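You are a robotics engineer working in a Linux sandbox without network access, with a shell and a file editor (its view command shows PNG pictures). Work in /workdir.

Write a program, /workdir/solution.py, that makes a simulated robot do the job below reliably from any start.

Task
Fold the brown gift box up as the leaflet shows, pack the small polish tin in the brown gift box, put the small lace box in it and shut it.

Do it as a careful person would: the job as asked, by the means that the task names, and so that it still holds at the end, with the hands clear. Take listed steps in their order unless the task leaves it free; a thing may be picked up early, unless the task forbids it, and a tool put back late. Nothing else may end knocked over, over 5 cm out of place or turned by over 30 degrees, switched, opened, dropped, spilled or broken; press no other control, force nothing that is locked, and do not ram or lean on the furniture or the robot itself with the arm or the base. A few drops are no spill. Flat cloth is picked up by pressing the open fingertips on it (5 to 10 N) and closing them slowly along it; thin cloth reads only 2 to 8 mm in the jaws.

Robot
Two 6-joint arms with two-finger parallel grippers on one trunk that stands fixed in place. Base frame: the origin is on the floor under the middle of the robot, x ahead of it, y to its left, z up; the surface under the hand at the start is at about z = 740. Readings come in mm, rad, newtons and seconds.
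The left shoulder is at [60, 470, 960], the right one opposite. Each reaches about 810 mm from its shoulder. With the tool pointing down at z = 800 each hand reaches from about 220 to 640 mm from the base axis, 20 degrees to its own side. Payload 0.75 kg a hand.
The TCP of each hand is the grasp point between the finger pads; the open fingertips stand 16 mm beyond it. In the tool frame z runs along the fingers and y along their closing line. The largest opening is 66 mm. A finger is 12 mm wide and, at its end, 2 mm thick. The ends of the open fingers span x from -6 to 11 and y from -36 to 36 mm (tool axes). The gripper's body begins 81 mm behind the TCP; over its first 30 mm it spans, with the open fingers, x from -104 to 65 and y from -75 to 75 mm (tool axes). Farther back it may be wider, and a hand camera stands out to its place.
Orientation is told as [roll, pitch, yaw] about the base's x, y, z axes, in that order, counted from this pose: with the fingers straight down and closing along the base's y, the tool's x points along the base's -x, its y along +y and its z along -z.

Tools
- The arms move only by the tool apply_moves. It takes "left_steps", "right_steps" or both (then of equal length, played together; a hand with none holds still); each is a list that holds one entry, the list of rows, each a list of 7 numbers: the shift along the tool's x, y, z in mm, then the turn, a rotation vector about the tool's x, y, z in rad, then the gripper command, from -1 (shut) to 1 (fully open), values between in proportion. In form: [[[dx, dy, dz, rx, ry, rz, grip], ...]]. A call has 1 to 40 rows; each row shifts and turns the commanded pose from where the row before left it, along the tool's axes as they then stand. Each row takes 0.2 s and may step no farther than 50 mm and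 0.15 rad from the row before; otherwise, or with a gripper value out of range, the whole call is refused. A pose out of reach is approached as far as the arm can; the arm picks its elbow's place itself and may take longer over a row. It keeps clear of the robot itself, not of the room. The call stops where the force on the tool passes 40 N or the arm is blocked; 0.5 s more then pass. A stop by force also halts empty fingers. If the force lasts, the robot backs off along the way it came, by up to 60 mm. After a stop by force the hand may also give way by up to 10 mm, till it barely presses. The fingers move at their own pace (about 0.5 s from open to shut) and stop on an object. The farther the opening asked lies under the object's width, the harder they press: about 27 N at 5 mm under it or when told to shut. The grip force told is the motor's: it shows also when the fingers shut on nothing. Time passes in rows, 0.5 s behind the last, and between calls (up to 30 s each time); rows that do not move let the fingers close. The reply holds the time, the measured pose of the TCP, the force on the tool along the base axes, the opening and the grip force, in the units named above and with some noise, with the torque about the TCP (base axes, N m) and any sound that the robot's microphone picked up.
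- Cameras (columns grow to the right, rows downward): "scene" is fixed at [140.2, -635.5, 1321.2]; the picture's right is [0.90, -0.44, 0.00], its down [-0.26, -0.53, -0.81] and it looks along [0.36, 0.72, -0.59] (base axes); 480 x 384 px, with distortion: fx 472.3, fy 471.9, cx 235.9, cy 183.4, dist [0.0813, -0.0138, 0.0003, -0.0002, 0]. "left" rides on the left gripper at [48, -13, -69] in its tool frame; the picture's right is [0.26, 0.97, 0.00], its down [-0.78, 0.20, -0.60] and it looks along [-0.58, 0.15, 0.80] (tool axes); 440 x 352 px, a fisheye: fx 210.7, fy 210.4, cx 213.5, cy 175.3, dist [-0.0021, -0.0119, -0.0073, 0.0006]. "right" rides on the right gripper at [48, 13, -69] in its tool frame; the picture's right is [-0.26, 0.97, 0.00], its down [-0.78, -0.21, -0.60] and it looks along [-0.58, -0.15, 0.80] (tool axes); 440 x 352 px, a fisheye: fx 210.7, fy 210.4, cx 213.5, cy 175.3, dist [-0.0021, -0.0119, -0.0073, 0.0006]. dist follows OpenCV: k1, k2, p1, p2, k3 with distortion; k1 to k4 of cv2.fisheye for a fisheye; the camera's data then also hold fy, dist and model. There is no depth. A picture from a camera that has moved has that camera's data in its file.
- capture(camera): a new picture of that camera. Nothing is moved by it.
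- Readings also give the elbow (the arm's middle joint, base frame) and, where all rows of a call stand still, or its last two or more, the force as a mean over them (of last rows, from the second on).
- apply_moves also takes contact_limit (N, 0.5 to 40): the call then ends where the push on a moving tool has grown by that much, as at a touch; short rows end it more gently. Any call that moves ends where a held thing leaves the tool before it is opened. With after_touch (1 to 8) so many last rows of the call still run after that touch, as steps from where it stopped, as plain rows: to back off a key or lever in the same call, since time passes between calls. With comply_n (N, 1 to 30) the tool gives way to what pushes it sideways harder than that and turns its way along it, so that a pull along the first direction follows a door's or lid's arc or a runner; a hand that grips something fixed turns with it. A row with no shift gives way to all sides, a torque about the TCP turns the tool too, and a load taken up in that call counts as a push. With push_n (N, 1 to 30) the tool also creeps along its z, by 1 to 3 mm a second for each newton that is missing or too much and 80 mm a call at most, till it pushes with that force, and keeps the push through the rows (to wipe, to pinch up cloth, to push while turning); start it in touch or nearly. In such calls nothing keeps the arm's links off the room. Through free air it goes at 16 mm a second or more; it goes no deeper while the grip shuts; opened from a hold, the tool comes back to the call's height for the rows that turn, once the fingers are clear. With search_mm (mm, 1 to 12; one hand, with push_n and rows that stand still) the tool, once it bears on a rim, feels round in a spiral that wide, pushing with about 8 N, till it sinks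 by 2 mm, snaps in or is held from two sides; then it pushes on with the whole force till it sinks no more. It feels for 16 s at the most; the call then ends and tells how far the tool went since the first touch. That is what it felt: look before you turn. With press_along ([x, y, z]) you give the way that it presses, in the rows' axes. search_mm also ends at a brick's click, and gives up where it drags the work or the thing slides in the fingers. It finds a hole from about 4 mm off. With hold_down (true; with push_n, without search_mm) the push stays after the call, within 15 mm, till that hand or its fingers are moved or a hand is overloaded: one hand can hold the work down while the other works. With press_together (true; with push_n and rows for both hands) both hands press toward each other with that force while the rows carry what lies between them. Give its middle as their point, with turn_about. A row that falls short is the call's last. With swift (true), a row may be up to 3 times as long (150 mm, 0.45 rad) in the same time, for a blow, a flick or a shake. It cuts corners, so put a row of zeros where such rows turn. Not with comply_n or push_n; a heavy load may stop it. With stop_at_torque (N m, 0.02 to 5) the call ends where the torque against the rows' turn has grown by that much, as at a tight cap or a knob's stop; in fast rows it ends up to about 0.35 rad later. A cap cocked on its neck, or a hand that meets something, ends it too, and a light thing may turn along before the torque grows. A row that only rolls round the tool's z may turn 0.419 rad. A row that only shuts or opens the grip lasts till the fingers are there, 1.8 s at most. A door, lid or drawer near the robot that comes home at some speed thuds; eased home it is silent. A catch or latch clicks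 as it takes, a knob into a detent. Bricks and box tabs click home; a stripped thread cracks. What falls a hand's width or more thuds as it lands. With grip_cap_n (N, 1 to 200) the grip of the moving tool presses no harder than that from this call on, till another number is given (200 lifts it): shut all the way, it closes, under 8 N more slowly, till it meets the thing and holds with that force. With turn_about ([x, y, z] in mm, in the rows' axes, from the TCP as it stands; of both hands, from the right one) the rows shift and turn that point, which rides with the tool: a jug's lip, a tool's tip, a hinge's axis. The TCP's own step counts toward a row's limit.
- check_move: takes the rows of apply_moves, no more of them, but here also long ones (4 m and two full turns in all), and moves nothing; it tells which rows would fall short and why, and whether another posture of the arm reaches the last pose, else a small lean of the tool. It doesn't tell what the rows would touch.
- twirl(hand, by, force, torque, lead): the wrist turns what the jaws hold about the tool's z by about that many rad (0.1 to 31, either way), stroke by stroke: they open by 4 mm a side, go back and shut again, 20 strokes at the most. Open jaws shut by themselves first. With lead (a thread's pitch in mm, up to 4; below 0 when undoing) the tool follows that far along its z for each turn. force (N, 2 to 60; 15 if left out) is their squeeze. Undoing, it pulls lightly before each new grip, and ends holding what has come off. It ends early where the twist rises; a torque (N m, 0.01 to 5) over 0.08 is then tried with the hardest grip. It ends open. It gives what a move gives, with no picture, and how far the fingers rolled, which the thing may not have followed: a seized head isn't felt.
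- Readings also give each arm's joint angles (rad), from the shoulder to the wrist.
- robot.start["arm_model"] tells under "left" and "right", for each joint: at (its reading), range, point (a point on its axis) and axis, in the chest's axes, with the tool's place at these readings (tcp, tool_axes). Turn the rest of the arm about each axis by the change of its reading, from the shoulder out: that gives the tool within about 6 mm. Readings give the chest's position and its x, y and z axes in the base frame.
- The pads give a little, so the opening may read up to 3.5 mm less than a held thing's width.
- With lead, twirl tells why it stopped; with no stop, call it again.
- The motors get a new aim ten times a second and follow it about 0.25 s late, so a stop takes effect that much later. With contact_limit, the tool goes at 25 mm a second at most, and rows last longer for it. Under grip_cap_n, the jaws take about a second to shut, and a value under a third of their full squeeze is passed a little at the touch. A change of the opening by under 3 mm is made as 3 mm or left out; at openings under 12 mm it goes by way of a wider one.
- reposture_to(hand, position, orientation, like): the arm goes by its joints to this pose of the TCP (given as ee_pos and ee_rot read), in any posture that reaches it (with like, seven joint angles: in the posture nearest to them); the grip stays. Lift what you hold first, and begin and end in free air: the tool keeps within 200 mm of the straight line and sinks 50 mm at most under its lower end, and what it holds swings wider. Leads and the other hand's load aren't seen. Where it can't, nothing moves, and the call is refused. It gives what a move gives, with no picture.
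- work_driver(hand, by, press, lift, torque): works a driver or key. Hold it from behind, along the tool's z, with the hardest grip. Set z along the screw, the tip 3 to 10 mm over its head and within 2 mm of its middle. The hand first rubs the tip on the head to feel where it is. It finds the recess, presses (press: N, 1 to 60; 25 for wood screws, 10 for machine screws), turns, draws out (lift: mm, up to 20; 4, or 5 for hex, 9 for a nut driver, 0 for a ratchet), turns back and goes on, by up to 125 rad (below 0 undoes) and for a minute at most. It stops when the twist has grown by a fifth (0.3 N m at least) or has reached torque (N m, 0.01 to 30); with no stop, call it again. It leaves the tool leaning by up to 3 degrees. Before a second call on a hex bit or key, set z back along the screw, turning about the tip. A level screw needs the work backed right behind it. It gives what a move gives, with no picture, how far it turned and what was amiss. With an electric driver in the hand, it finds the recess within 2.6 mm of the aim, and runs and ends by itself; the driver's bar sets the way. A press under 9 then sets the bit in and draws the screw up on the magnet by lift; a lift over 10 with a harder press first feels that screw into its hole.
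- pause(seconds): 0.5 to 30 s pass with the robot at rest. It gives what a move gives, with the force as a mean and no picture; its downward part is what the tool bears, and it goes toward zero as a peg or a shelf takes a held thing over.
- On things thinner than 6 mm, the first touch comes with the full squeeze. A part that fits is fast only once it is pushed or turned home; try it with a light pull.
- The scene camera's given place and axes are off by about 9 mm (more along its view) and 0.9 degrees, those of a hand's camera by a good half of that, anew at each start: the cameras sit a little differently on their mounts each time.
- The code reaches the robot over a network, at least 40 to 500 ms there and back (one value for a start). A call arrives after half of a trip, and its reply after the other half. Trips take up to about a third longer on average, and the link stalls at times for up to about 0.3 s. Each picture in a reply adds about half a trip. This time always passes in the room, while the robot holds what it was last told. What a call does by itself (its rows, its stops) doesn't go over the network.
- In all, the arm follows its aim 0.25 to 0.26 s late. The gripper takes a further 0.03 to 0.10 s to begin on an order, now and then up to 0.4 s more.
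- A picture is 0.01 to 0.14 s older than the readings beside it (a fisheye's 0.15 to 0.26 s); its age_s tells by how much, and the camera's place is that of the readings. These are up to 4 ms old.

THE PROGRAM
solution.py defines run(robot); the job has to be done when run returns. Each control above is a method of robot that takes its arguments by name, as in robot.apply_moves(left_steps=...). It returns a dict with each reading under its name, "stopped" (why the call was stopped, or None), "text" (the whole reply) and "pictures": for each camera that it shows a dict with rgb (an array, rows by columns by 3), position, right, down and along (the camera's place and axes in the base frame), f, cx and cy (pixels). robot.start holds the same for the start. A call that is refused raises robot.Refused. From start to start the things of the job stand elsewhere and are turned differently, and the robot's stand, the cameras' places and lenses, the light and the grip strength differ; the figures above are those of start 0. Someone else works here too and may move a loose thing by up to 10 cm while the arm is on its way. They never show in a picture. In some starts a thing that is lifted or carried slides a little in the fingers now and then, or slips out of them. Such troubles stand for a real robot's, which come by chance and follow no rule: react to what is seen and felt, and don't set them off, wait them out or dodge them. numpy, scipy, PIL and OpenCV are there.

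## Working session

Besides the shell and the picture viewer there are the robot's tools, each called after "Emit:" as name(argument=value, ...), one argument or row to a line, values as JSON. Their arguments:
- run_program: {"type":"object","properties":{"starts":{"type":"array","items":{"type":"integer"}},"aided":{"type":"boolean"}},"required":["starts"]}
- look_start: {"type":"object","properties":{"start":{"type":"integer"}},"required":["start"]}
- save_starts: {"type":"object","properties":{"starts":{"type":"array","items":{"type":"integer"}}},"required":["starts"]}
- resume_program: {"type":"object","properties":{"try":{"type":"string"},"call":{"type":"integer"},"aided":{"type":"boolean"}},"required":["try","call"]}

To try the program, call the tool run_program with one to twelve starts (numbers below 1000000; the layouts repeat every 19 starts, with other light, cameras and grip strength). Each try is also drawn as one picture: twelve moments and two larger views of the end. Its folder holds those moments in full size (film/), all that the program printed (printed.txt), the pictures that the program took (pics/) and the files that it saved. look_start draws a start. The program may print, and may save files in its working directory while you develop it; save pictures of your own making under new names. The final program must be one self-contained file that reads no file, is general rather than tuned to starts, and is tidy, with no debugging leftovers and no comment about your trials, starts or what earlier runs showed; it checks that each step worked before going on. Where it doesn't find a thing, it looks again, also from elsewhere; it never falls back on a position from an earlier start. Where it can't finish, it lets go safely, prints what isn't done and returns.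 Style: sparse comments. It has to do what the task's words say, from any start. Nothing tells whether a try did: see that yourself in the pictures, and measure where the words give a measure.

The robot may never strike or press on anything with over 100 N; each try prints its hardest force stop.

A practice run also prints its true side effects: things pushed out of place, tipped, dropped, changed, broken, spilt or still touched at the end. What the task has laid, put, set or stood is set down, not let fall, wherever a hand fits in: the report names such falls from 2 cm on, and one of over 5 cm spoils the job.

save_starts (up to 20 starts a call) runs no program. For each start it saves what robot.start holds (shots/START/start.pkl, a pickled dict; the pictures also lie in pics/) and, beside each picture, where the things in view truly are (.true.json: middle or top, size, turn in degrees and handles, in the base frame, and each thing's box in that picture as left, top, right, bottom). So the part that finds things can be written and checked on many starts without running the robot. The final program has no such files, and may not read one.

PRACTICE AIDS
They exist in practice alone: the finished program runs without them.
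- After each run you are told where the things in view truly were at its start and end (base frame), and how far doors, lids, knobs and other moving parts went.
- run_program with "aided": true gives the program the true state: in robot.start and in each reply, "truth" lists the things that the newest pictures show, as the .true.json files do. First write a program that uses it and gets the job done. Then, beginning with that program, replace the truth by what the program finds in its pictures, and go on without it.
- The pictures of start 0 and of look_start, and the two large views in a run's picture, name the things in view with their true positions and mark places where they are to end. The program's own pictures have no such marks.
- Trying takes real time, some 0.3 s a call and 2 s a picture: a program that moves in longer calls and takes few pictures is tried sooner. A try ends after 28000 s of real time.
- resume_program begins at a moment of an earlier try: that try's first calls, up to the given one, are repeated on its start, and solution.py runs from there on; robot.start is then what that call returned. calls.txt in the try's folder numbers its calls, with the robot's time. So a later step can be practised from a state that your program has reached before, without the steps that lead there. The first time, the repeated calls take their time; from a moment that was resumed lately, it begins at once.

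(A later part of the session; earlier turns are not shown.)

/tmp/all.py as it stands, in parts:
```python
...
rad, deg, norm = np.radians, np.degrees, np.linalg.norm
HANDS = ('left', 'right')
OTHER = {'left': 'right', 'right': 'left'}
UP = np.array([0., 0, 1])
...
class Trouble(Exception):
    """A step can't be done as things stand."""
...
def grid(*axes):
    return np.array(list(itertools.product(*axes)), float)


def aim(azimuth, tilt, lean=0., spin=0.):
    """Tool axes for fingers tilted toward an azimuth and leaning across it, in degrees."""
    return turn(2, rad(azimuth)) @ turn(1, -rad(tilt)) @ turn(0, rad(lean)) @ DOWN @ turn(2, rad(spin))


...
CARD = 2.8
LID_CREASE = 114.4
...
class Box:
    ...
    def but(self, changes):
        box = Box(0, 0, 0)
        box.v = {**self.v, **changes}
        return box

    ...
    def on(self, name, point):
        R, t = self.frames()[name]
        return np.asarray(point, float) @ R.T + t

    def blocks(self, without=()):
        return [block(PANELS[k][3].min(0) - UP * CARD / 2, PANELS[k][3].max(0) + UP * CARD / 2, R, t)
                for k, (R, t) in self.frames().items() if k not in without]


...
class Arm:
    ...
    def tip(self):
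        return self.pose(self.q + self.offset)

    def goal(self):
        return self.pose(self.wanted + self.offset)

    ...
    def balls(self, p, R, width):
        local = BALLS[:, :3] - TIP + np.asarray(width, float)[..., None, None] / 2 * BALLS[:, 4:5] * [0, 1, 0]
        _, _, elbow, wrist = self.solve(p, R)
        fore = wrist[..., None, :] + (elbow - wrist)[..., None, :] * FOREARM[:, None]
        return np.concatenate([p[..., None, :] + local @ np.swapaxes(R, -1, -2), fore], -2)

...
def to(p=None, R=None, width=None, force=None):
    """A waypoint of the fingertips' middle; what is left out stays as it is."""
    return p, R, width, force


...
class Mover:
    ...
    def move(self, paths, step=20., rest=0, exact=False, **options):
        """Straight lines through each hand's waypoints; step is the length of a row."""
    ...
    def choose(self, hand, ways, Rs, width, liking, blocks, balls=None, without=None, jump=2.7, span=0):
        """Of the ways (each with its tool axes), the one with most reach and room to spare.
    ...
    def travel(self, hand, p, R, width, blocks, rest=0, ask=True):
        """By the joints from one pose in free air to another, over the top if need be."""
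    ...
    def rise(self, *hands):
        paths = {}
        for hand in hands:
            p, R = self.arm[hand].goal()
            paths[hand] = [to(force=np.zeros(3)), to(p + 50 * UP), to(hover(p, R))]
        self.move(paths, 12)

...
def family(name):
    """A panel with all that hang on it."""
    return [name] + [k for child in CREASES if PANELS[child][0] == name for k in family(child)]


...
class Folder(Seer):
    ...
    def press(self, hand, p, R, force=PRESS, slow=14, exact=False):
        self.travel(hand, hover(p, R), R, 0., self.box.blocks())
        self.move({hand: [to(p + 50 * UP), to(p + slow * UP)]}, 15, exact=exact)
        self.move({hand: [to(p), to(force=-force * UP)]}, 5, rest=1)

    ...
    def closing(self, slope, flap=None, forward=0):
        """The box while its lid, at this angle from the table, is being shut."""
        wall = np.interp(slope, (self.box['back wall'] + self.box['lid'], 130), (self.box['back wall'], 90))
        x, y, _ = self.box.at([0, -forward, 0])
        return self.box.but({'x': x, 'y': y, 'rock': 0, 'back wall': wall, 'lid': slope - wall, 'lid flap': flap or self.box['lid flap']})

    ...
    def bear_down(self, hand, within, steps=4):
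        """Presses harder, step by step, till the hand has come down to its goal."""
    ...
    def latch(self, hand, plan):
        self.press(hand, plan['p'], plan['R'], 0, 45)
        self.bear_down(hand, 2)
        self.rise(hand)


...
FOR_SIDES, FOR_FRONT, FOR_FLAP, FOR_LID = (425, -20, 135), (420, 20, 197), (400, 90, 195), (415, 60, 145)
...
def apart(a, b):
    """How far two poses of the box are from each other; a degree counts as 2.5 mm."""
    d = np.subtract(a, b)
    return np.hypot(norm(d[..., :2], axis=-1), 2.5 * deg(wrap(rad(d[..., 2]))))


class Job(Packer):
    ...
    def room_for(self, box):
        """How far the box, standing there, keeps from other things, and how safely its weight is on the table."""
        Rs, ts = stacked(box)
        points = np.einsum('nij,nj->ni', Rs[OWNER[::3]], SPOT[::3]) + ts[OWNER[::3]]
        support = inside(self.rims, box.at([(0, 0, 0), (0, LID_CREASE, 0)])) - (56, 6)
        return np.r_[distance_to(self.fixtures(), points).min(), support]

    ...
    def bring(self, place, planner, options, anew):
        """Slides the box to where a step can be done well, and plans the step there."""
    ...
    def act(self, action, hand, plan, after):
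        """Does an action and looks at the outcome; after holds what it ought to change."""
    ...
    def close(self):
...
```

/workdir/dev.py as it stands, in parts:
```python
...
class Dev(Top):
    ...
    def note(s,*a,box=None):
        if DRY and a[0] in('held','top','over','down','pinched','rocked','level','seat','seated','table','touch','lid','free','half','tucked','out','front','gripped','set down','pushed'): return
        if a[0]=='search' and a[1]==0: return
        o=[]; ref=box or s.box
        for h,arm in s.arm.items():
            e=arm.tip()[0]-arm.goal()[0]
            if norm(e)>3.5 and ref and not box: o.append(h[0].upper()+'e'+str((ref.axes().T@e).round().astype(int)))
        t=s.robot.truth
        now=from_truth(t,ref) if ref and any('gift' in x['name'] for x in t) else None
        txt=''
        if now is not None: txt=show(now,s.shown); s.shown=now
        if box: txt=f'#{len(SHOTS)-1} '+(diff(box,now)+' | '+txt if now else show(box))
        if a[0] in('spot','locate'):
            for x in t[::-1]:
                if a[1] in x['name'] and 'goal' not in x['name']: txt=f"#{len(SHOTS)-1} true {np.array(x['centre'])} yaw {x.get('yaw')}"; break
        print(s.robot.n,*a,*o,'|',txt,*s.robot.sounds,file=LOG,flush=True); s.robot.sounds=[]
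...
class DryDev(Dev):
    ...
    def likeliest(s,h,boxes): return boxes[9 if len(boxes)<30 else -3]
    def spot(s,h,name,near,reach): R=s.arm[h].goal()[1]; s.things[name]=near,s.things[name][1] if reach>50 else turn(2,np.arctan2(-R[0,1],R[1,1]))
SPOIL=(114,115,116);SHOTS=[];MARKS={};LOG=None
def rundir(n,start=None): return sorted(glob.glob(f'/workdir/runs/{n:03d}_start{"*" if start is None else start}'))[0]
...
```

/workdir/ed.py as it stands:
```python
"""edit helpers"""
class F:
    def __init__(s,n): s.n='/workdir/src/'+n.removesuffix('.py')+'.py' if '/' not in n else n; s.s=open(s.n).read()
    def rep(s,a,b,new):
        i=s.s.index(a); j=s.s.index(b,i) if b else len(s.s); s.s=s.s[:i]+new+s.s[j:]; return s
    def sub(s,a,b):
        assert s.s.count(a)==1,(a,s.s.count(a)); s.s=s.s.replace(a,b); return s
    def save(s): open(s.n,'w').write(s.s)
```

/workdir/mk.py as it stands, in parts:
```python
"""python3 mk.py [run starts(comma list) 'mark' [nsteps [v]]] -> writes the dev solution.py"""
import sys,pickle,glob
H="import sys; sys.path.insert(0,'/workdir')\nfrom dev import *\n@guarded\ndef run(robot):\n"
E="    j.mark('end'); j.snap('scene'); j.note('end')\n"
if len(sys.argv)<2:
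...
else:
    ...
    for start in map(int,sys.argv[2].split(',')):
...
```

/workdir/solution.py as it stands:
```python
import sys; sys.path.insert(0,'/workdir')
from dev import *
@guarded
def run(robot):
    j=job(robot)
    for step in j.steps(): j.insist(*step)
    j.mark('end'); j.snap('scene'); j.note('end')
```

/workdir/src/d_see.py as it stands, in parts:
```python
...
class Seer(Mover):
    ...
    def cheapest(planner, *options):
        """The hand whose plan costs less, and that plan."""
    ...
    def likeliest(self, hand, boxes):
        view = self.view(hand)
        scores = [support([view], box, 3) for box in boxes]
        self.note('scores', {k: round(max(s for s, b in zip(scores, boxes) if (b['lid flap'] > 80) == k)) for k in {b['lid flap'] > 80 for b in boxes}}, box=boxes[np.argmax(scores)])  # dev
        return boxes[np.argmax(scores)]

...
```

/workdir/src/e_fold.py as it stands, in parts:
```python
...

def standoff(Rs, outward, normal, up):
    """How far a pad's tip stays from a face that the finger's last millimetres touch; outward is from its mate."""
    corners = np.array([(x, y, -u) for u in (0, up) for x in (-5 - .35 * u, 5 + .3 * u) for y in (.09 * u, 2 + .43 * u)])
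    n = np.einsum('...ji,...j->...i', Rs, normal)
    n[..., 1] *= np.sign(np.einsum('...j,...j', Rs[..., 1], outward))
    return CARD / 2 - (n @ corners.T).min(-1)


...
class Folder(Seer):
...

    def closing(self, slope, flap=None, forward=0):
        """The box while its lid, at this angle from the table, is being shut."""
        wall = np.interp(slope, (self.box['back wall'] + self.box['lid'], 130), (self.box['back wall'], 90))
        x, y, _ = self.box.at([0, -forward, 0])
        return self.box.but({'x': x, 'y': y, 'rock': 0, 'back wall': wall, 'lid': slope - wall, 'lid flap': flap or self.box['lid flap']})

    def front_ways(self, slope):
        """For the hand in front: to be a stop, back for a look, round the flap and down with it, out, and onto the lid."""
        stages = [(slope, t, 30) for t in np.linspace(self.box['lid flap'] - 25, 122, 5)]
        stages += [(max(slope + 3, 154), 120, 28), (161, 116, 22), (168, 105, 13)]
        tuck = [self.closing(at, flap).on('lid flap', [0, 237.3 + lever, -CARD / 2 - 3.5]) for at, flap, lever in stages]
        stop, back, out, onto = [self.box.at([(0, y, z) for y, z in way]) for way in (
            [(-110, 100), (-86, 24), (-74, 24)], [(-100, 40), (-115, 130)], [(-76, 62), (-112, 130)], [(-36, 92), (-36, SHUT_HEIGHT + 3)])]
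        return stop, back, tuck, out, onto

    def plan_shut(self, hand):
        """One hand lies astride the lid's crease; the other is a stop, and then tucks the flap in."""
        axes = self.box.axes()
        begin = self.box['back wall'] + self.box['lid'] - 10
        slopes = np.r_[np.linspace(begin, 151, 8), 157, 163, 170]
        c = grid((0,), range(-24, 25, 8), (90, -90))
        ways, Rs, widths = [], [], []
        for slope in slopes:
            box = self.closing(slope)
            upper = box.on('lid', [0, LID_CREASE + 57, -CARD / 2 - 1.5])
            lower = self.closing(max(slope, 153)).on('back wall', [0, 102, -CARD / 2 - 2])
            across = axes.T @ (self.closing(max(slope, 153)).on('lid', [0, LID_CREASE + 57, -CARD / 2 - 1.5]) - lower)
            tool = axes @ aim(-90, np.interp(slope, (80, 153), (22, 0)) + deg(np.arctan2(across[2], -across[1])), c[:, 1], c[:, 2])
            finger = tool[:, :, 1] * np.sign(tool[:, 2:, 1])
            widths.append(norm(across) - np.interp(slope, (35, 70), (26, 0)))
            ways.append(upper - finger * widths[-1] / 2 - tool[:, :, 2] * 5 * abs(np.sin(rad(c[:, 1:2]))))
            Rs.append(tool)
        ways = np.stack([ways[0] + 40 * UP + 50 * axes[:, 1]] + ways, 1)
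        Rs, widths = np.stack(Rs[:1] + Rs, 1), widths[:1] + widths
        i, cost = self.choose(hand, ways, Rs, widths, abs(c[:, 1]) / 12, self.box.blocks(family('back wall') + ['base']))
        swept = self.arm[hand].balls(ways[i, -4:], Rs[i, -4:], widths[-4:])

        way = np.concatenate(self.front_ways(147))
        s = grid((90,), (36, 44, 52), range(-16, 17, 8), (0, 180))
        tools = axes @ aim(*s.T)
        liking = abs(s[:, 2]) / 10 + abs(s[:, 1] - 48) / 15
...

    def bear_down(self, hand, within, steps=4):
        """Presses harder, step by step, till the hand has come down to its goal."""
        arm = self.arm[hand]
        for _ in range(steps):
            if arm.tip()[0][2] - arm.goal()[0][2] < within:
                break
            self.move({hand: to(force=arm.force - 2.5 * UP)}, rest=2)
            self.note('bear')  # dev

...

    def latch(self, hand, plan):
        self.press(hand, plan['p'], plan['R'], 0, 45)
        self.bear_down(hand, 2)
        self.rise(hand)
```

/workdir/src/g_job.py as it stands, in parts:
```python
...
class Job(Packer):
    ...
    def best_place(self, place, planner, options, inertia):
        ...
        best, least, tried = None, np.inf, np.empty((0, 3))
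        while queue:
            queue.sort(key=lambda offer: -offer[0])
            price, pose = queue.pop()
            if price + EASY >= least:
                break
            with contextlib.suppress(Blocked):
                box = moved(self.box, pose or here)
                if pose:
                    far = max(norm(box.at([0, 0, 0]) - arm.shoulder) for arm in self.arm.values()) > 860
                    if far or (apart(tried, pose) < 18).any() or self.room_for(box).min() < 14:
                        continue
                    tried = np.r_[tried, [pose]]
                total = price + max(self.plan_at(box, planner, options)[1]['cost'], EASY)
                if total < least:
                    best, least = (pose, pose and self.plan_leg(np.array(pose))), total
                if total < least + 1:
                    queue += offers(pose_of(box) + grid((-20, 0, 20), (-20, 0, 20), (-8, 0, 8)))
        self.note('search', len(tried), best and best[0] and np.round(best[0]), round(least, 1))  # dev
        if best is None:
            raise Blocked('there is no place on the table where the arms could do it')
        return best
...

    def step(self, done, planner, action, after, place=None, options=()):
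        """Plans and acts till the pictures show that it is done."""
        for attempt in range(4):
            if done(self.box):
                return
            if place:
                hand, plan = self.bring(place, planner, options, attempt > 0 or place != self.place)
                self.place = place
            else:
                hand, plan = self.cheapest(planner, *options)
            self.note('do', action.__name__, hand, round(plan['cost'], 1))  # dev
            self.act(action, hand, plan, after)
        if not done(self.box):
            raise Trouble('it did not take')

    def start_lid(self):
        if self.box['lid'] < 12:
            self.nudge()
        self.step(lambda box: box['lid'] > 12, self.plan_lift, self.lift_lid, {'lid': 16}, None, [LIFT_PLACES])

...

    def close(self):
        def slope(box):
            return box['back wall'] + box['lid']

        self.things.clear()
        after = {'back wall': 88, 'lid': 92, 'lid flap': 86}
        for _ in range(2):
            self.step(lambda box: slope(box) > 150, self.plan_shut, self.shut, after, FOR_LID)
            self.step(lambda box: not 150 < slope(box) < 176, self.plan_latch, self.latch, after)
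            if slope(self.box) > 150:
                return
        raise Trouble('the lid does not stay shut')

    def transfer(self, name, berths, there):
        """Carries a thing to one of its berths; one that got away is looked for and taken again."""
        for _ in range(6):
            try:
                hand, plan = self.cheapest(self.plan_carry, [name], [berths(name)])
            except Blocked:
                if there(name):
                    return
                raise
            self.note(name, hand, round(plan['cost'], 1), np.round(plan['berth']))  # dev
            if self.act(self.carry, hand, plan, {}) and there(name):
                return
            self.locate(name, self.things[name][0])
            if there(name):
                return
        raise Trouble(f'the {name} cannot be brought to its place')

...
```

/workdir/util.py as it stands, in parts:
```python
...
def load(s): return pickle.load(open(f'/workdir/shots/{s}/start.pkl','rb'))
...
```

```bash
cd /workdir; cat > e1.py <<'EOF'
from ed import F
f=F('e_fold')
f.rep("    def closing(self, slope, flap=None","    def bear_down(",'''    def closing(self, slope, flap=None, forward=0):
        """The box while its lid, at this angle from the table, is being shut."""
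        wall = np.interp(slope, (min(slope_of(self.box), 129), 130), (self.box['back wall'], 90))
        x, y, _ = self.box.at([0, -forward, 0])
        flap = flap or min(self.box['lid flap'], 62)
        return self.box.but({'x': x, 'y': y, 'rock': 0, 'back wall': wall, 'lid': slope - wall, 'lid flap': flap})

    def front_ways(self, slope):
        """For the hand in front: to be a stop, back for a look, round the flap and down with it, and out."""
        stages = [(slope, flap) for flap in np.linspace(min(self.box['lid flap'], 62) - 25, 125, 5)]
        stages += [(max(slope + 1, 151), 125), (max(slope + 3, 155), 124), (max(slope + 3, 161), 120), (168, 108)]
        tuck = [self.closing(at, flap).on('lid flap', [0, 237.3 + np.interp(at, (152, 161, 168), (30, 22, 13)), -CARD / 2 - 3.5])
                for at, flap in stages]
        stop, back, out = [self.box.at([(0, y, z) for y, z in way]) for way in (
            [(-110, 100), (-86, 24), (-74, 24)], [(-100, 40), (-115, 130)], [(-76, 62), (-100, 90)])]
        return stop, back, tuck, out

    def plan_shut(self, hand):
        """One hand lies astride the lid's crease; the other is a stop, and then tucks the flap in."""
        axes = self.box.axes()
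        half = int(np.clip(slope_of(self.box), 151, 166))
        slopes = np.r_[np.linspace(slope_of(self.box) - 10, half, 8), np.maximum((153.5, 157, 163, 170), half)]
        c = grid((0,), range(-24, 25, 8), (90, -90))
        ways, Rs, widths = [], [], []
        for slope in slopes:
            box = self.closing(slope)
            upper = box.on('lid', [0, LID_CREASE + 57, -CARD / 2 - 1.5])
            lower = self.closing(max(slope, 153)).on('back wall', [0, 102, -CARD / 2 - 2])
            across = axes.T @ (self.closing(max(slope, 153)).on('lid', [0, LID_CREASE + 57, -CARD / 2 - 1.5]) - lower)
            tool = axes @ aim(-90, np.interp(slope, (80, 153), (22, 0)) + deg(np.arctan2(across[2], -across[1])), c[:, 1], c[:, 2])
            finger = tool[:, :, 1] * np.sign(tool[:, 2:, 1])
            widths.append(norm(across) - np.interp(slope, (35, 70), (26, 0)))
            ways.append(upper - finger * widths[-1] / 2 - tool[:, :, 2] * 5 * abs(np.sin(rad(c[:, 1:2]))))
            Rs.append(tool)
        ways = np.stack([ways[0] + 40 * UP + 50 * axes[:, 1]] + ways, 1)
        Rs, widths = np.stack(Rs[:1] + Rs, 1), widths[:1] + widths
        i, cost = self.choose(hand, ways, Rs, widths, abs(c[:, 1]) / 12, self.box.blocks(family('back wall') + ['base']))
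        swept = self.arm[hand].balls(ways[i, -5:], Rs[i, -5:], widths[-5:])

        way = np.concatenate(self.front_ways(half - 4))
        s = grid((90,), (36, 44, 52), range(-16, 17, 8), (0, 180))
        tools = axes @ aim(*s.T)
        liking = abs(s[:, 2]) / 10 + abs(s[:, 1] - 48) / 15
        k, more = self.choose(OTHER[hand], np.tile(way, (len(s), 1, 1)), tools, 30., liking, [], swept)
        return dict(way=[to(*w) for w in zip(ways[i], Rs[i], widths)], half=half, R=tools[k], wedged=OTHER[hand], cost=cost + more)

    def shut(self, hand, plan):
        """Brings the lid down with its flap inside the front wall; it then stands a little ajar."""
        other, arm, way, ahead = OTHER[hand], self.arm[hand], plan['way'], self.box.axes()[:, 1]
        stop, back = self.front_ways(plan['half'])[:2]
        self.travel(other, stop[0], plan['R'], 30., self.box.blocks())
        self.move({other: [to(p) for p in stop[1:]]}, 8)
        self.travel(hand, *way[0][:3], self.box.blocks())
        self.move({hand: way[1]}, 10, exact=True)
        self.move({hand: way[2:8]}, 6, rest=2)
        # Going back up would overshoot and free the box, so what the hand is off comes out of the way still left.
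        lift = np.clip(way[7][0][2] - arm.tip()[0][2] - 1, -5, 7) * UP
        way = [to(p + lift, R, width) for p, R, width, _ in way[8:]]
        self.move({hand: way[0]}, 6, rest=1)
        self.note('half', lift[2].round())  # dev
        self.move({other: [to(p) for p in back]}, 10, rest=2)
        seen = self.likeliest(other, [self.closing(plan['half'] + more, forward=4.5) for more in range(-14, 4)])
        tuck, out = self.front_ways(slope_of(seen))[2:]
        if self.spoil: self.spoil, tuck, out = self.spoil - 1, [p - 11 * ahead for p in tuck], out - [8 * ahead, 0 * UP]  # dev
        self.move({other: to(tuck[0])}, 10, exact=True)
        # The back wall of a lid that has been down before gives way more.
        deeper = 3 * (self.box['lid'] > 30)

        def following(p):
            return p + (deeper + np.clip((arm.tip()[0] - arm.goal()[0]) @ ahead, 0, 6)) * ahead

        for p, push in zip(tuck[1:5], (.5, 2, 3, 3.5)):
            self.move({other: to(following(p), force=push * ahead), hand: to(force=-.7 * push * ahead)}, 4, rest=1)
        self.note('tucked')  # dev
        for waypoint, p in zip(way[1:], tuck[5:]):
            self.move({hand: to(*waypoint[:3], -3 * ahead - 3 * UP), other: to(following(p), force=3 * ahead)}, 4, rest=1)
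            self.note('down')  # dev
        self.bear_down(hand, 4, 2)
        self.move({other: to(out[0], force=np.zeros(3)), hand: to(force=arm.force * UP)}, 3, rest=1)
        self.move({other: to(out[1])}, 8)
        self.note('out')  # dev
        self.rise(hand)
        self.rise(other)

''')
f.rep("    def latch(self, hand, plan):",None,'''    def latch(self, hand, plan):
        p = plan['p']
        self.press(hand, p + 18 * UP, plan['R'], 0, 27, exact=True)
        self.note('front')  # dev
        # A flap that has caught on the wall's top holds the lid higher, and must not be crushed.
        if self.arm[hand].tip()[0][2] < p[2] + 25:
            self.move({hand: to(p)}, 5, rest=2)
            self.bear_down(hand, 2)
        self.rise(hand)
''')
f.sub('''def standoff(''','''def slope_of(box):
    """The lid's angle from the table behind it: 180 when shut."""
    return box['back wall'] + box['lid']


def standoff(''')
f.save()
g=F('g_job')
g.rep("    def step(self, done","    def start_lid",'''    def attempt(self, planner, action, after, place=None, options=(), anew=False):
        if place:
            hand, plan = self.bring(place, planner, options, anew or place != self.place)
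            self.place = place
        else:
            hand, plan = self.cheapest(planner, *options)
        self.note('do', action.__name__, hand, round(plan['cost'], 1))  # dev
        self.act(action, hand, plan, after)

    def step(self, done, *how):
        """Plans and acts till the pictures show that it is done."""
        for count in range(4):
            if not done(self.box):
                self.attempt(*how, anew=count > 0)
        if not done(self.box):
            raise Trouble('it did not take')

''')
g.rep("    def close(self):","    def transfer",'''    def close(self):
        """Tucks the flap in and presses the lid home; a flap left outside lets it spring open again."""
        self.things.clear()
        after, pressed = {'back wall': 88, 'lid': 92, 'lid flap': 86}, False
        for _ in range(7):
            slope = slope_of(self.box)
            if slope > 176:
                return
            pressed = slope > 165 and (slope > 172 or not pressed)
            if pressed:
                self.attempt(self.plan_latch, self.latch, after)
            else:
                self.attempt(self.plan_shut, self.shut, after, FOR_LID)
        if slope_of(self.box) <= 176:
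            raise Trouble('the lid does not stay shut')

''')
g.sub('''                if pose:
                    far = max(norm(box.at([0, 0, 0]) - arm.shoulder) for arm in self.arm.values()) > 860
                    if far or (apart(tried, pose) < 18).any() or self.room_for(box).min() < 14:
                        continue
                    tried = np.r_[tried, [pose]]
''','''                if pose:
                    far = max(norm(box.at([0, 0, 0]) - arm.shoulder) for arm in self.arm.values()) > 860
                    if far or (apart(tried, pose) < 18).any() or self.room_for(box).min() < 14:
                        continue
                tried = np.r_[tried, [pose or here]]
''')
g.save()
d=F('d_see')
d.rep("        self.note('scores'","        return boxes[np.argmax(scores)]","        self.note('scores', round(max(scores)), box=boxes[np.argmax(scores)])  # dev\n")
d.save()
EOF
python3 e1.py; sed -i "s/if a\[0\]=='search' and a\[1\]==0: return/if a[0]=='search' and a[1]<=1 and a[2] is None: return/; s/^SPOIL=(114,115,116)/SPOIL=(125,126)/" dev.py; sed -n '/^class Seer/,$p' src/d_see.py
```

```text
class Seer(Mover):
    def __init__(self, robot):
        super().__init__(robot)
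        self.box, self.mount, self.errors = None, {}, {h: np.zeros(12) for h in HANDS}
        for hand, arm in self.arm.items():
            view, (p, R) = View(robot.start['pictures'][hand]), arm.pose(arm.q)
            self.mount[hand] = R.T @ view.R, R.T @ (view.p - p)

    def camera(self, hand, q, errors):
        """A hand camera's true pose; errors are the joints' offsets and the mount's shift and turn."""
        p, R = self.arm[hand].pose(q + errors[:6])
        return R @ from_vec(errors[9:]) @ self.mount[hand][0], p + R @ (self.mount[hand][1] + errors[6:9])

    def view(self, camera, picture=None):
        view = View(picture or self.robot.capture(camera=camera)['pictures'][camera])
        view.camera = camera
        if camera in HANDS:
            R = view.R @ self.mount[camera][0].T
            view.q = self.arm[camera].solve(view.p - R @ self.mount[camera][1], R)[0]
            view.R, view.p = self.camera(camera, view.q, self.errors[camera])
        return view

    def survey(self):
        """Finds the blank and the leaflet roughly, if need be from other places high above the table."""
        views = [self.view(*item) for item in self.robot.start['pictures'].items()]
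        for hand, arm in self.arm.items():
            self.anchor(hand)
        for heading in (30, 0, 60, -30, None):
            found = [(view, box) for view in views for box in [find_blank(view)] if box]
            if found and max(view.score for view, _ in found) > 110 or heading is None:
                break
            for hand, side in zip(HANDS, (-1, 1)):
                p = self.arm[hand].shoulder + turn(2, rad(side * heading)) @ [340, 0, 110]
                self.travel(hand, p, aim(side * heading, 10), WIDE, [block((0, -900, 0), (900, 900, 1020))])
            views = [self.view(camera) for camera in ('scene', *HANDS)]
        if not found:
            raise Trouble('the flat box is nowhere to be seen')
        self.box = max(found, key=lambda item: item[0].score)[1]
        self.leaflet = find_leaflet([carried(view, box, self.box) for view, box in found], self.box.at([0, 0, 0]))

    def vantages(self, hand, count, seed):
        """Poses as unlike each other as may be, from which the hand's camera sees the blank."""
        arm, target = self.arm[hand], self.box.at([0, 50, 0])
        heading = deg(np.arctan2(*(target - arm.shoulder)[1::-1]))
        c = np.random.default_rng(seed).uniform((-40, -15, -35, -100, 230), (40, 40, 35, 100, 360), (3000, 5))
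        Rs = aim(heading + c[:, 0], *c[:, 1:4].T)
        Rm, pm = self.mount[hand]
        sight = Rs @ Rm @ unit([0, -.3, 1])
        ps = target - sight * c[:, 4:] - Rs @ pm
        q, spare = arm.solve(ps, Rs)[:2]
        room = clearance(arm.balls(ps, Rs, WIDE), self.fixtures(), self.balls_of(OTHER[hand]), 0)
        good = np.flatnonzero((spare > 25) & (room > 60) & (ps[:, 2] > TABLE + 120) & (sight[:, 2] < -.66) & (abs(q[:, 3]) < 1.1))
        if len(good) < count:
            raise Trouble(f'the {hand} hand cannot get a look at the box')
        q = q[good] * (4, 2, 2, 1.5, 1.5, .6)
        chosen = [norm(q - q.mean(0), axis=1).argmax()]
        while len(chosen) < count:
            chosen.append(norm(q[:, None] - q[chosen], axis=2).min(1).argmax())
        return [(ps[good[i]], Rs[good[i]]) for i in sorted(chosen, key=lambda i: q[i, 5])]

    def calibrate(self, seed):
        """Learns both arms' joint offsets and camera mounts from pictures of the flat blank."""
        views, below = [], [block((0, -900, 0), (900, 900, TABLE + 90))]
        for hand in HANDS:
            for p, R in self.vantages(hand, 8, seed):
                try:
                    self.travel(hand, p, R, WIDE, below, rest=2)
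                except Trouble as why:
                    self.note('VANTAGE', why)  # dev
                    self.anchor(hand)
                    continue
                view = self.view(hand)
                box = find_blank(view)
                if box:
                    views.append(carried(view, box, self.box))
            self.stand_by(hand, below)
        views = self.adjust(views)
        self.home(*HANDS)
        return views

    def adjust(self, views):
        keys = ['x', 'y', 'yaw', *CREASES]
        spread = np.r_[50, 50, 10, [.7] * len(CREASES), np.tile([.01, .01, .01, .035, .035, .06] + [5] * 3 + [.008] * 3, 2)]
        x = prior = np.r_[[self.box[k] for k in keys], np.zeros(24)]
        for scales in ((30, 10, 3, 1), (1, .6)):
            edges = [seen_edges(self.box, view.p) for view in views]
            normal, target, weight = map(np.concatenate, zip(*[view.match(*placed(self.box, e), 2) for view, e in zip(views, edges)]))

            def errors(x):
                self.box, self.errors = self.box.but(dict(zip(keys, x))), dict(zip(HANDS, np.split(x[len(keys):], 2)))
                (Rs, ts), u = stacked(self.box), []
                for view, (owner, spots, _) in zip(views, edges):
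                    view.R, view.p = self.camera(view.camera, view.q, self.errors[view.camera])
                    u.append(view.project(np.einsum('nij,nj->ni', Rs[owner], spots) + ts[owner]))
                return ((np.concatenate(u) - target) / normal).real

            for scale in scales:
                x = solve(errors, x, prior, spread, weight * .3, scale)
            errors(x)
        for hand in HANDS:
            self.arm[hand].offset = self.errors[hand][:6]
        return [view for view in views if agreement([view], self.box)[0] > .7]

    def get_bearings(self):
        """Calibrates the arms and finds the blank, the leaflet, the table's edges and the things to pack."""
        self.survey()
        for seed in range(3):
            views = self.calibrate(seed)
            self.note('calibrated', len(views), *[(deg(e[:6]), e[6:9]) for e in self.errors.values()])  # dev
            if min(sum(view.camera == h for view in views) for h in HANDS) >= 6:
                break
            self.look()
        else:
            raise Trouble('the pictures of the flat box do not agree')
        self.margin = 13
        self.leaflet = find_leaflet(views, self.leaflet[0][1] * [1, 1, 0] + TABLE * UP, 72) if self.leaflet else \
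            find_leaflet(views, self.box.at([0, 0, 0]))
        self.rims = find_rims(views, self.box, self.leaflet)
        self.locate('lace box', self.box.at([0, 0, 0]), views)
        self.locate('tin', self.things['lace box'][0], views)
        self.clutter = find_clutter(views, self.box.blocks() + self.fixtures(), self.rims)
        self.note('scene', self.leaflet and self.leaflet[0][1], [round(float(r[1])) for r in self.rims], len(self.clutter))  # dev

    def peer(self, target, distance, unlike=()):
        """A picture from above a place, by the hand that gets there best and from a new side."""
        def plan(hand):
            heading = deg(np.arctan2(*(target - self.arm[hand].shoulder)[1::-1]))
            c = grid((0, 25, -25), range(-20, 41, 10), (0, 20, -20), (0, 40, 90))
            Rs, (Rm, pm) = aim(heading + c[:, 0], c[:, 1], c[:, 2]), self.mount[hand]
            sight = Rs @ Rm @ unit([0, -.4, 1])
            ps = target - sight * (distance + c[:, 3:]) - Rs @ pm
            liking = abs(c[:, 0]) / 25 + 12 * (1 + sight[:, 2]) + c[:, 3] / 40 + sum(3 * (sight @ other > .95) for other in unlike)
            i, cost = self.choose(hand, ps[:, None], Rs, WIDE, liking, self.box.blocks(), self.balls_of(OTHER[hand]))
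            return dict(p=ps[i], R=Rs[i], cost=cost + norm(ps[i] - self.arm[hand].shoulder) / 200)

        hand, best = self.cheapest(plan)
        self.travel(hand, best['p'], best['R'], WIDE, self.box.blocks(), rest=2)
        return self.view(hand)

    @staticmethod
    def cheapest(planner, *options):
        """The hand whose plan costs less, and that plan."""
        plans = []
        for hand, *choice in itertools.product(HANDS, *options):
            with contextlib.suppress(Blocked):
                plans.append((hand, planner(hand, *choice)))
        if not plans:
            raise Blocked('neither hand gets there')
        return min(plans, key=lambda item: item[1]['cost'])

    def locate(self, name, near, views=()):
        """Looks over the table, nearest places first, till one picture is beyond doubt or two from different sides agree."""
        views, checked = list(views), []
        targets = sorted(grid((330, 480), range(-630, 451, 180), [TABLE]), key=lambda p: norm(p - near))
        targets = [p for p in [near, *targets] if inside(self.rims, p) > -60]
        while len(checked) < 12:
            place, S, scores = near, None, np.zeros(1)
            if views:
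                ruled_out = [p for p in checked if sum(norm(p - other) < 30 for other in checked) > 1]
                place, S, scores = find_thing(views, name, near, 420, self.leaflet + self.box.blocks(['base']), self.rims, ruled_out)
                self.note('locate', name, place, np.sort(scores)[-3:].round(2).tolist())  # dev
            sights = [unit(place - view.p) for view, score in zip(views, scores) if score > .5]
            plain = any(score > .8 and norm(place - view.p) < 400 for view, score in zip(views, scores))
            if plain or np.sum(scores > .72) > 1 and any(a @ b < .97 for a in sights for b in sights):
                self.things[name] = self.grounded(place), S
                return
            with contextlib.suppress(Blocked):
                if scores.max() > (.55 if targets else .3):
                    checked.append(place)
                    views.append(self.peer(place, 240, sights))
                elif targets:
                    near = targets.pop(0)
                    views.append(self.peer(near, 290))
                else:
                    break
        raise Trouble(f'the {name} is nowhere to be seen')

    def grounded(self, places):
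        local = (places - self.box.at([0, 0, 0])) @ self.box.axes()
        return places * [1, 1, 0] + (TABLE + CARD * (abs(local[..., :2]) < (86, 66)).all(-1))[..., None] * UP

    def home(self, *hands, aside=0):
        """The hands go to where their cameras see the box; one that is hemmed in waits for the other."""
        centre, queue = self.box.at([0, 30, 0]), list(hands)
        for turns, hand in enumerate(queue):
            span = (centre - self.arm[hand].shoulder) * [1, 1, 0]
            c = grid(np.array([0, 12, -12, 24, -24]) + aside * np.sign(span[1]), (22, 32), (0, 40, 80, 130), (0, 50))
            Rs = aim(deg(np.arctan2(span[1], span[0])) + c[:, 0], c[:, 1])
            ps = centre + Rs[:, :, 1] @ turn(2, rad(90)).T * (170 + c[:, 2:3]) + (220 + c[:, 3:]) * UP
            liking = abs(c[:, 0] - c[0, 0]) / 12 + (c[:, 1] - 22) / 8 + c[:, 2] / 30 + c[:, 3] / 40
            try:
                i, _ = self.choose(hand, ps[:, None], Rs, WIDE, liking, self.box.blocks(), self.balls_of(OTHER[hand]))
                self.travel(hand, ps[i], Rs[i], WIDE, self.box.blocks(), rest=1)
            except Blocked:
                if turns or len(hands) < 2:
                    raise
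                queue.append(hand)

    def fit(self, views, guesses, loose, *wide):
        box = max((track(views, guess, loose, *wide) for guess in guesses),
                  key=lambda box: support(views, box, 1) - sum(min(abs(box[k] - self.box[k]) * .7, 10) for k in loose))
        self.note('fit', len(views), wide, '%.2f %d' % agreement(views, box), support(views, box, 1).round(), box=box)  # dev
        return box, agreement(views, box)[0]

    def look(self, loose=None, others=()):
        """Finds the box again. In doubt, the hands look from other sides too, and the search is widened."""
        loose, guesses = loose or {}, [self.box, *others]
        views = [self.view(h) for h in HANDS]
        box, share = self.fit(views, guesses, loose)
        if share < .62:
            box, share = max((box, share), self.fit(views, guesses, loose, 120, 36), key=lambda item: item[1])
        if share < .62 or any(abs(box[k] - self.box[k]) > 14 for k in loose if 'ear' not in k or self.box[k] > 45):
            self.box = box if share > .62 else self.box
            for hand in HANDS:
                with contextlib.suppress(Blocked):
                    self.home(hand, aside=-50)
                    views.append(self.view(hand))
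                    self.home(hand)
            box, share = self.fit(views, [box, *guesses], loose)
            if share < .58:
                box, share = self.fit(views, [box, *guesses], {**{k: (box[k] - 40, box[k] + 40) for k in CREASES}, **loose}, 160, 60)
        if share < .5:
            raise Trouble('the box is not to be made out')
        self.box = box

    def glance(self, *hands, loose=None):
        """Finds the box from where the hands are, where it should be or else farther off."""
        views = [self.view(hand) for hand in hands]
        box, share = self.fit(views, [self.box], loose or {})
        if share < .55:
            box, share = max((box, share), self.fit(views, [self.box], loose or {}, 120, 36), key=lambda item: item[1])
        if share < .5:
            raise Trouble('the box is not where it was')
        self.box = box

    def likeliest(self, hand, boxes):
        view = self.view(hand)
        scores = [support([view], box, 3) for box in boxes]
        self.note('scores', round(max(scores)), box=boxes[np.argmax(scores)])  # dev
        return boxes[np.argmax(scores)]

    def drift(self, hand, point, loose=None):
        """How far a point of the box has just been dragged, as far as this hand's camera can tell."""
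        box, share = self.fit([self.view(hand)], [self.box], loose or {})
        moved = box.at(point) - self.box.at(point)
        if share < .6 or norm(moved) > 20:
            return 0 * UP
        self.box = box
        return moved
```

```bash
cd /workdir; cat > e1.py <<'EOF'
from ed import F
g=F('g_job')
g.rep("        for _ in range(7):\n            slope = slope_of","    def transfer",'''        for _ in range(8):
            slope = slope_of(self.box)
            if pressed and slope > 176:
                return
            pressed = slope > 165 and (slope > 172 or not pressed)
            if pressed:
                self.attempt(self.plan_latch, self.latch, after)
            else:
                self.attempt(self.plan_shut, self.shut, after, FOR_LID)
        raise Trouble('the lid does not stay shut')

''')
g.save()
EOF
python3 e1.py; python3 mk.py; cat dry.py; OMP_NUM_THREADS=1 python3 dry.py 0 | tail -15
cat > t2.py <<'EOF'
import os; os.environ['DRY']='1'
from dev import *
d,n=pickle.loads(pickle.load(open(rundir(71,121)+'/marks.pkl','rb'))['shutting the box'])
j=DryDev.__new__(DryDev); j.__dict__.update(d); j.things.clear()
for bw,lid,lf in((37,12,56),(51,47,88),(86,77,80),(88,77,80),(86,68,58)):
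    j.box=j.box.but({'back wall':bw,'lid':lid,'lid flap':lf})
    for h in HANDS:
        try: p=j.plan_shut(h); print(bw,lid,h,round(p['cost'],1),p['half'],[round(float(w[2])) for w in p['way']])
        except Blocked as e: print(bw,lid,h,e)
    print((np.array(j.front_ways(max(147,bw+lid))[2])-j.box.at([0,0,0]))@j.box.axes()[:,1:].round(0).T.T if 0 else ((np.array(j.front_ways(max(147,bw+lid))[2])-j.box.at([0,0,0]))@j.box.axes())[:,1:].T)
EOF
python3 t2.py
```

```text
"""kinematic dry run of solution.py: python3 dry.py [start]"""
import sys,os,runpy,time
os.environ['DRY']='1'
from util import load
import dev; from dev import *
from dry_mock import Mock
os.makedirs('/tmp/dry',exist_ok=True); os.chdir('/tmp/dry'); t=time.time()
runpy.run_path('/workdir/solution.py')['run'](Mock(int(sys.argv[1]) if len(sys.argv)>1 else 0)); print('dry ok',round(time.time()-t,1),'s')
209 search 1 [415.  60. 145.] 2.8 | 
209 shift left [415.  60. 145.] 0.0 | 
216 do crease right 1.4 | 
== raising the back wall call 235 t=0 cpu=39
235 do raise_back left 1.1 | 
== packing the tin call 254 t=0 cpu=43
254 tin left 1.4 [ 37.   3. 180.   0.] | 
== packing the lace box call 266 t=0 cpu=45
266 lace box left 2.3 [-31.   3. 270.   0.] | 
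== shutting the box call 278 t=0 cpu=45
278 do shut right 2.4 | 
300 do latch left 0.6 | 
== end call 307 t=0 cpu=46
307 end | 
dry ok 45.2 s
37 12 left no clear pose for the left hand
37 12 right 1.3 151 [44, 44, 56, 67, 67, 67, 67, 67, 67, 67, 66, 65, 64]
[[-66.3 -66.2 -61.2 -52.  -40.3 -42.6 -45.3 -50.2 -57.1]
 [121.8 109.4  98.1  89.7  85.7  78.1  73.1  66.4  61. ]]
51 47 left no clear pose for the left hand
51 47 right 1.3 151 [67, 67, 67, 67, 67, 67, 67, 67, 67, 67, 66, 65, 64]
[[-66.7 -65.6 -60.2 -51.3 -40.3 -42.6 -45.3 -50.2 -57.1]
 [118.6 107.1  96.8  89.3  85.7  78.1  73.1  66.4  61. ]]
86 77 left no clear pose for the left hand
86 77 right 1.1 163 [67, 67, 67, 66, 66, 66, 66, 66, 65, 65, 65, 65, 64]
[[-70.9 -68.6 -63.9 -57.2 -49.6 -50.3 -51.9 -53.1 -57.1]
 [ 82.8  75.5  69.5  65.8  64.8  64.   62.3  62.3  61. ]]
88 77 left no clear pose for the right hand
88 77 right 1.1 165 [67, 67, 66, 66, 66, 66, 65, 65, 65, 65, 65, 65, 64]
[[-69.6 -67.6 -63.4 -57.6 -51.  -51.6 -53.3 -54.3 -57.1]
 [ 78.9  72.5  67.3  64.   63.2  62.3  60.6  60.6  61. ]]
86 68 left no clear pose for the left hand
86 68 right 1.2 154 [67, 67, 67, 67, 67, 67, 67, 67, 67, 67, 66, 65, 64]
[[-72.5 -70.8 -64.8 -55.4 -44.3 -44.9 -46.5 -50.2 -57.1]
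 [104.2  92.9  83.2  76.6  74.1  73.1  70.9  66.4  61. ]]
```

```bash
cd /workdir; cp -r src old/src_run72
```

```text
(no output)
```

Emit:
run_program(
  starts=[122,130,123,124,125,126,127,128,129,131,132,133],
  aided=true,
)

```text
start 122: the program ran to its end; ended at 306 s after 92 calls; force stops 0; side effects: none; picture: runs/072_start122/film.png
truly, at the start (base frame, mm): brown gift box middle [418.0, -239.0, 741.0], turned 143.0 degrees; small polish tin middle [519.0, 5.0, 749.0], turned -115.0 degrees; brown gift box inside top [417.0, -240.0, 743.0], turned 143.0 degrees; small lace box middle [620.0, -71.0, 749.0], turned -119.0 degrees; brown gift box back wall middle [363.0, -311.0, 741.0], turned to -0.0 degrees (shut 90.0, open 0.0); brown gift box lid middle [312.0, -380.0, 741.0], turned to -0.0 degrees (shut 90.0, open 0.0); brown gift box right back ear middle [276.0, -244.0, 741.0], turned to 0.0 degrees (shut 90.0, open 0.0); brown gift box left back ear middle [452.0, -378.0, 741.0], turned to 0.0 degrees (shut 90.0, open 0.0); brown gift box right lid wing middle [230.0, -322.0, 741.0], turned to 0.0 degrees (shut 90.0, open 0.0); brown gift box right side middle [330.0, -172.0, 741.0], turned to 0.0 degrees (shut 90.0, open 0.0); brown gift box left lid wing middle [390.0, -442.0, 741.0], turned to 0.0 degrees (shut 90.0, open 0.0); brown gift box left side middle [506.0, -306.0, 741.0], turned to 0.0 degrees (shut 90.0, open 0.0); brown gift box lid flap middle [263.0, -444.0, 741.0], turned to 0.0 degrees (shut 90.0, open 0.0); brown gift box front wall middle [473.0, -167.0, 741.0], turned to -0.0 degrees (shut 90.0, open 0.0); brown gift box wall top middle [489.0, -145.0, 741.0], turned to -0.0 degrees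 (shut 90.0, open 0.0); brown gift box right front ear middle [386.0, -99.0, 741.0], turned to -0.0 degrees (shut 90.0, open 0.0)
truly, at the end (base frame, mm): brown gift box middle [418.0, -239.0, 741.0], turned 143.0 degrees; small polish tin middle [302.0, -556.0, 749.0], turned 137.0 degrees; brown gift box inside top [417.0, -240.0, 743.0], turned 143.0 degrees; small lace box middle [671.0, -231.0, 749.0], turned 171.0 degrees; brown gift box right lid wing middle [230.0, -322.0, 741.0], turned to 0.0 degrees (shut 90.0, open 0.0); brown gift box right front ear middle [386.0, -99.0, 741.0], turned to -0.0 degrees (shut 90.0, open 0.0); brown gift box lid middle [312.0, -380.0, 741.0], turned to -0.0 degrees (shut 90.0, open 0.0); brown gift box right side middle [330.0, -172.0, 741.0], turned to 0.0 degrees (shut 90.0, open 0.0); brown gift box lid flap middle [263.0, -444.0, 741.0], turned to 0.0 degrees (shut 90.0, open 0.0); brown gift box right back ear middle [276.0, -244.0, 741.0], turned to 0.0 degrees (shut 90.0, open 0.0); brown gift box back wall middle [363.0, -311.0, 741.0], turned to -0.0 degrees (shut 90.0, open 0.0); brown gift box front wall middle [473.0, -167.0, 741.0], turned to -0.0 degrees (shut 90.0, open 0.0); brown gift box left lid wing middle [390.0, -442.0, 741.0], turned to 0.0 degrees (shut 90.0, open 0.0); brown gift box wall top middle [489.0, -145.0, 741.0], turned to -0.0 degrees (shut 90.0, open 0.0); brown gift box inner wall middle [506.0, -123.0, 741.0], turned to -0.0 degrees (shut 90.0, open 0.0); brown gift box left back ear middle [452.0, -378.0, 741.0], turned to 0.0 degrees (shut 90.0, open 0.0)
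truly, parts that move: brown gift box back wall turns from 90 (shut) to 0 (open) degrees: -0 at the start, -0 to -0 on the way, -0 at the end; brown gift box lid turns from 90 (shut) to 0 (open) degrees: -0 at the start, -0 to -0 on the way, -0 at the end; brown gift box right back ear turns from 90 (shut) to 0 (open) degrees: 0 at the start, 0 to 0 on the way, 0 at the end; brown gift box left back ear turns from 90 (shut) to 0 (open) degrees: 0 at the start, 0 to 0 on the way, 0 at the end; brown gift box right lid wing turns from 90 (shut) to 0 (open) degrees: 0 at the start, 0 to 0 on the way, 0 at the end; brown gift box right side turns from 90 (shut) to 0 (open) degrees: 0 at the start, 0 to 0 on the way, 0 at the end; brown gift box left lid wing turns from 90 (shut) to 0 (open) degrees: 0 at the start, 0 to 0 on the way, 0 at the end; brown gift box left side turns from 90 (shut) to 0 (open) degrees: 0 at the start, 0 to 0 on the way, 0 at the end
raising the lid: neither hand gets there; once more

start 130: the program ran to its end; ended at 2376 s after 582 calls; force stops 0; side effects: care laces on the floor; picture: runs/072_start130/film.png
truly, at the start (base frame, mm): brown gift box middle [446.0, -213.0, 741.0], turned 123.0 degrees; small polish tin middle [449.0, 9.0, 749.0], turned -134.0 degrees; brown gift box inside top [445.0, -214.0, 743.0], turned 123.0 degrees; small lace box middle [533.0, 60.0, 749.0], turned -125.0 degrees; brown gift box left back ear middle [432.0, -355.0, 741.0], turned to 0.0 degrees (shut 90.0, open 0.0); brown gift box back wall middle [371.0, -263.0, 741.0], turned to -0.0 degrees (shut 90.0, open 0.0); brown gift box left lid wing middle [352.0, -395.0, 741.0], turned to 0.0 degrees (shut 90.0,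 open 0.0); brown gift box left side middle [507.0, -305.0, 741.0], turned to 0.0 degrees (shut 90.0, open 0.0); brown gift box lid middle [299.0, -309.0, 741.0], turned to -0.0 degrees (shut 90.0, open 0.0); leaflet middle [646.0, -382.0, 873.0], turned -130.0 degrees; brown gift box lid flap middle [231.0, -354.0, 741.0], turned to 0.0 degrees (shut 90.0, open 0.0); brown gift box right back ear middle [310.0, -170.0, 741.0], turned to 0.0 degrees (shut 90.0, open 0.0); brown gift box right lid wing middle [242.0, -228.0, 741.0], turned to 0.0 degrees (shut 90.0, open 0.0); brown gift box left front ear middle [584.0, -254.0, 741.0], turned to -0.0 degrees (shut 90.0, open 0.0); brown gift box front wall middle [522.0, -163.0, 741.0], turned to -0.0 degrees (shut 90.0, open 0.0); brown gift box right side middle [386.0, -120.0, 741.0], turned to 0.0 degrees (shut 90.0, open 0.0)
truly, at the end (base frame, mm): brown gift box middle [386.0, -54.0, 742.0], turned -131.0 degrees; small polish tin middle [362.0, -506.0, 749.0], turned -131.0 degrees; brown gift box inside top [387.0, -55.0, 743.0], turned -131.0 degrees; small lace box middle [451.0, 164.0, 9.0], turned -47.0 degrees; brown gift box inner wall middle [328.0, -4.0, 797.0], turned to 72.7 degrees (shut 90.0, open 0.0); brown gift box wall top middle [313.0, 9.0, 783.0], turned to 28.1 degrees (shut 90.0, open 0.0); brown gift box left front ear middle [375.0, 31.0, 765.0], turned to 89.1 degrees (shut 90.0, open 0.0); brown gift box right side middle [330.0, -119.0, 766.0], turned to 91.8 degrees (shut 90.0, open 0.0); brown gift box front wall middle [324.0, -1.0, 761.0], turned to 52.0 degrees (shut 90.0, open 0.0); brown gift box right back ear middle [395.0, -139.0, 765.0], turned to 92.0 degrees (shut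 90.0, open 0.0); brown gift box right front ear middle [301.0, -56.0, 765.0], turned to 89.5 degrees (shut 90.0, open 0.0); brown gift box left side middle [442.0, 12.0, 766.0], turned to 90.7 degrees (shut 90.0, open 0.0); brown gift box right lid wing middle [455.0, -244.0, 763.0], turned to 0.0 degrees (shut 90.0, open 0.0); brown gift box left back ear middle [473.0, -50.0, 765.0], turned to 89.2 degrees (shut 90.0, open 0.0); brown gift box back wall middle [455.0, -113.0, 742.0], turned to -0.3 degrees (shut 90.0, open 0.0); brown gift box lid middle [518.0, -166.0, 762.0], turned to 19.3 degrees (shut 90.0, open 0.0)
truly, parts that move: brown gift box left back ear turns from 90 (shut) to 0 (open) degrees: 0 at the start, -47.7 to 154.1 on the way, 89.2 at the end; brown gift box back wall turns from 90 (shut) to 0 (open) degrees: -0 at the start, -1.8 to 1.7 on the way, -0.3 at the end; brown gift box left lid wing turns from 90 (shut) to 0 (open) degrees: 0 at the start, 0 to 0 on the way, 0 at the end; brown gift box left side turns from 90 (shut) to 0 (open) degrees: 0 at the start, 0 to 151.5 on the way, 90.7 at the end; brown gift box lid turns from 90 (shut) to 0 (open) degrees: -0 at the start, -0.1 to 51.8 on the way, 19.3 at the end; brown gift box lid flap turns from 90 (shut) to 0 (open) degrees: 0 at the start, -0.1 to 24.6 on the way, 15 at the end; brown gift box right back ear turns from 90 (shut) to 0 (open) degrees: 0 at the start, -68.7 to 154.9 on the way, 92 at the end; brown gift box right lid wing turns from 90 (shut) to 0 (open) degrees: 0 at the start, 0 to 0.1 on the way, 0 at the end
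shift: the arm fell short
roll: the arm fell short
roll: the inner wall does not go over
roll: the inner wall does not go over
roll: the inner wall does not go over
rolling the inner wall over: it did not take; once more
roll: the inner wall does not go over
roll: the inner wall does not go over
roll: out of the left arm's reach

start 123: the program ran to its end; ended at 2290 s after 789 calls; force stops 0; side effects: none; picture: runs/072_start123/film.png
truly, at the start (base frame, mm): brown gift box middle [385.0, 43.0, 741.0], turned -169.0 degrees; small polish tin middle [360.0, 317.0, 749.0], turned -43.0 degrees; brown gift box inside top [385.0, 42.0, 743.0], turned -169.0 degrees; small lace box middle [488.0, 260.0, 749.0], turned -112.0 degrees; brown gift box right side middle [276.0, 21.0, 741.0], turned to 0.0 degrees (shut 90.0, open 0.0); brown gift box right back ear middle [294.0, -67.0, 741.0], turned to 0.0 degrees (shut 90.0, open 0.0); brown gift box right front ear middle [258.0, 112.0, 741.0], turned to -0.0 degrees (shut 90.0, open 0.0); brown gift box back wall middle [403.0, -46.0, 741.0], turned to -0.0 degrees (shut 90.0, open 0.0); brown gift box front wall middle [367.0, 132.0, 741.0], turned to -0.0 degrees (shut 90.0, open 0.0); brown gift box right lid wing middle [323.0, -152.0, 741.0], turned to 0.0 degrees (shut 90.0, open 0.0); brown gift box wall top middle [361.0, 159.0, 741.0], turned to -0.0 degrees (shut 90.0, open 0.0); brown gift box lid middle [420.0, -129.0, 741.0], turned to -0.0 degrees (shut 90.0, open 0.0); brown gift box inner wall middle [356.0, 186.0, 741.0], turned to 0.0 degrees (shut 90.0, open 0.0); shoe cream jar middle [378.0, 455.0, 766.0], turned -85.0 degrees; brown gift box left side middle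 [493.0, 65.0, 741.0], turned to 0.0 degrees (shut 90.0, open 0.0); shoe cream jar middle [463.0, 455.0, 766.0], turned -100.0 degrees
truly, at the end (base frame, mm): brown gift box right side middle [368.0, 138.0, 766.0], turned to 91.4 degrees (shut 90.0, open 0.0); brown gift box lid middle [439.0, 89.0, 786.0], turned to 95.3 degrees (shut 90.0, open 0.0); brown gift box wall top middle [474.0, 150.0, 790.0], turned to 87.1 degrees (shut 90.0, open 0.0); brown gift box back wall middle [409.0, 37.0, 766.0], turned to 87.6 degrees (shut 90.0, open 0.0); brown gift box inner wall middle [472.0, 147.0, 766.0], turned to 92.1 degrees (shut 90.0, open 0.0); brown gift box front wall middle [476.0, 153.0, 766.0], turned to 89.4 degrees (shut 90.0, open 0.0); brown gift box left side middle [518.0, 52.0, 766.0], turned to 90.4 degrees (shut 90.0, open 0.0); shoe cream jar middle [378.0, 455.0, 766.0], turned -85.0 degrees; shoe cream jar middle [463.0, 455.0, 766.0], turned -100.0 degrees; shoe cream jar middle [548.0, 455.0, 766.0], turned -70.0 degrees; foot rest middle [403.0, 540.0, 753.0], turned 0.0 degrees; leaflet middle [705.0, 89.0, 873.0], turned -92.0 degrees
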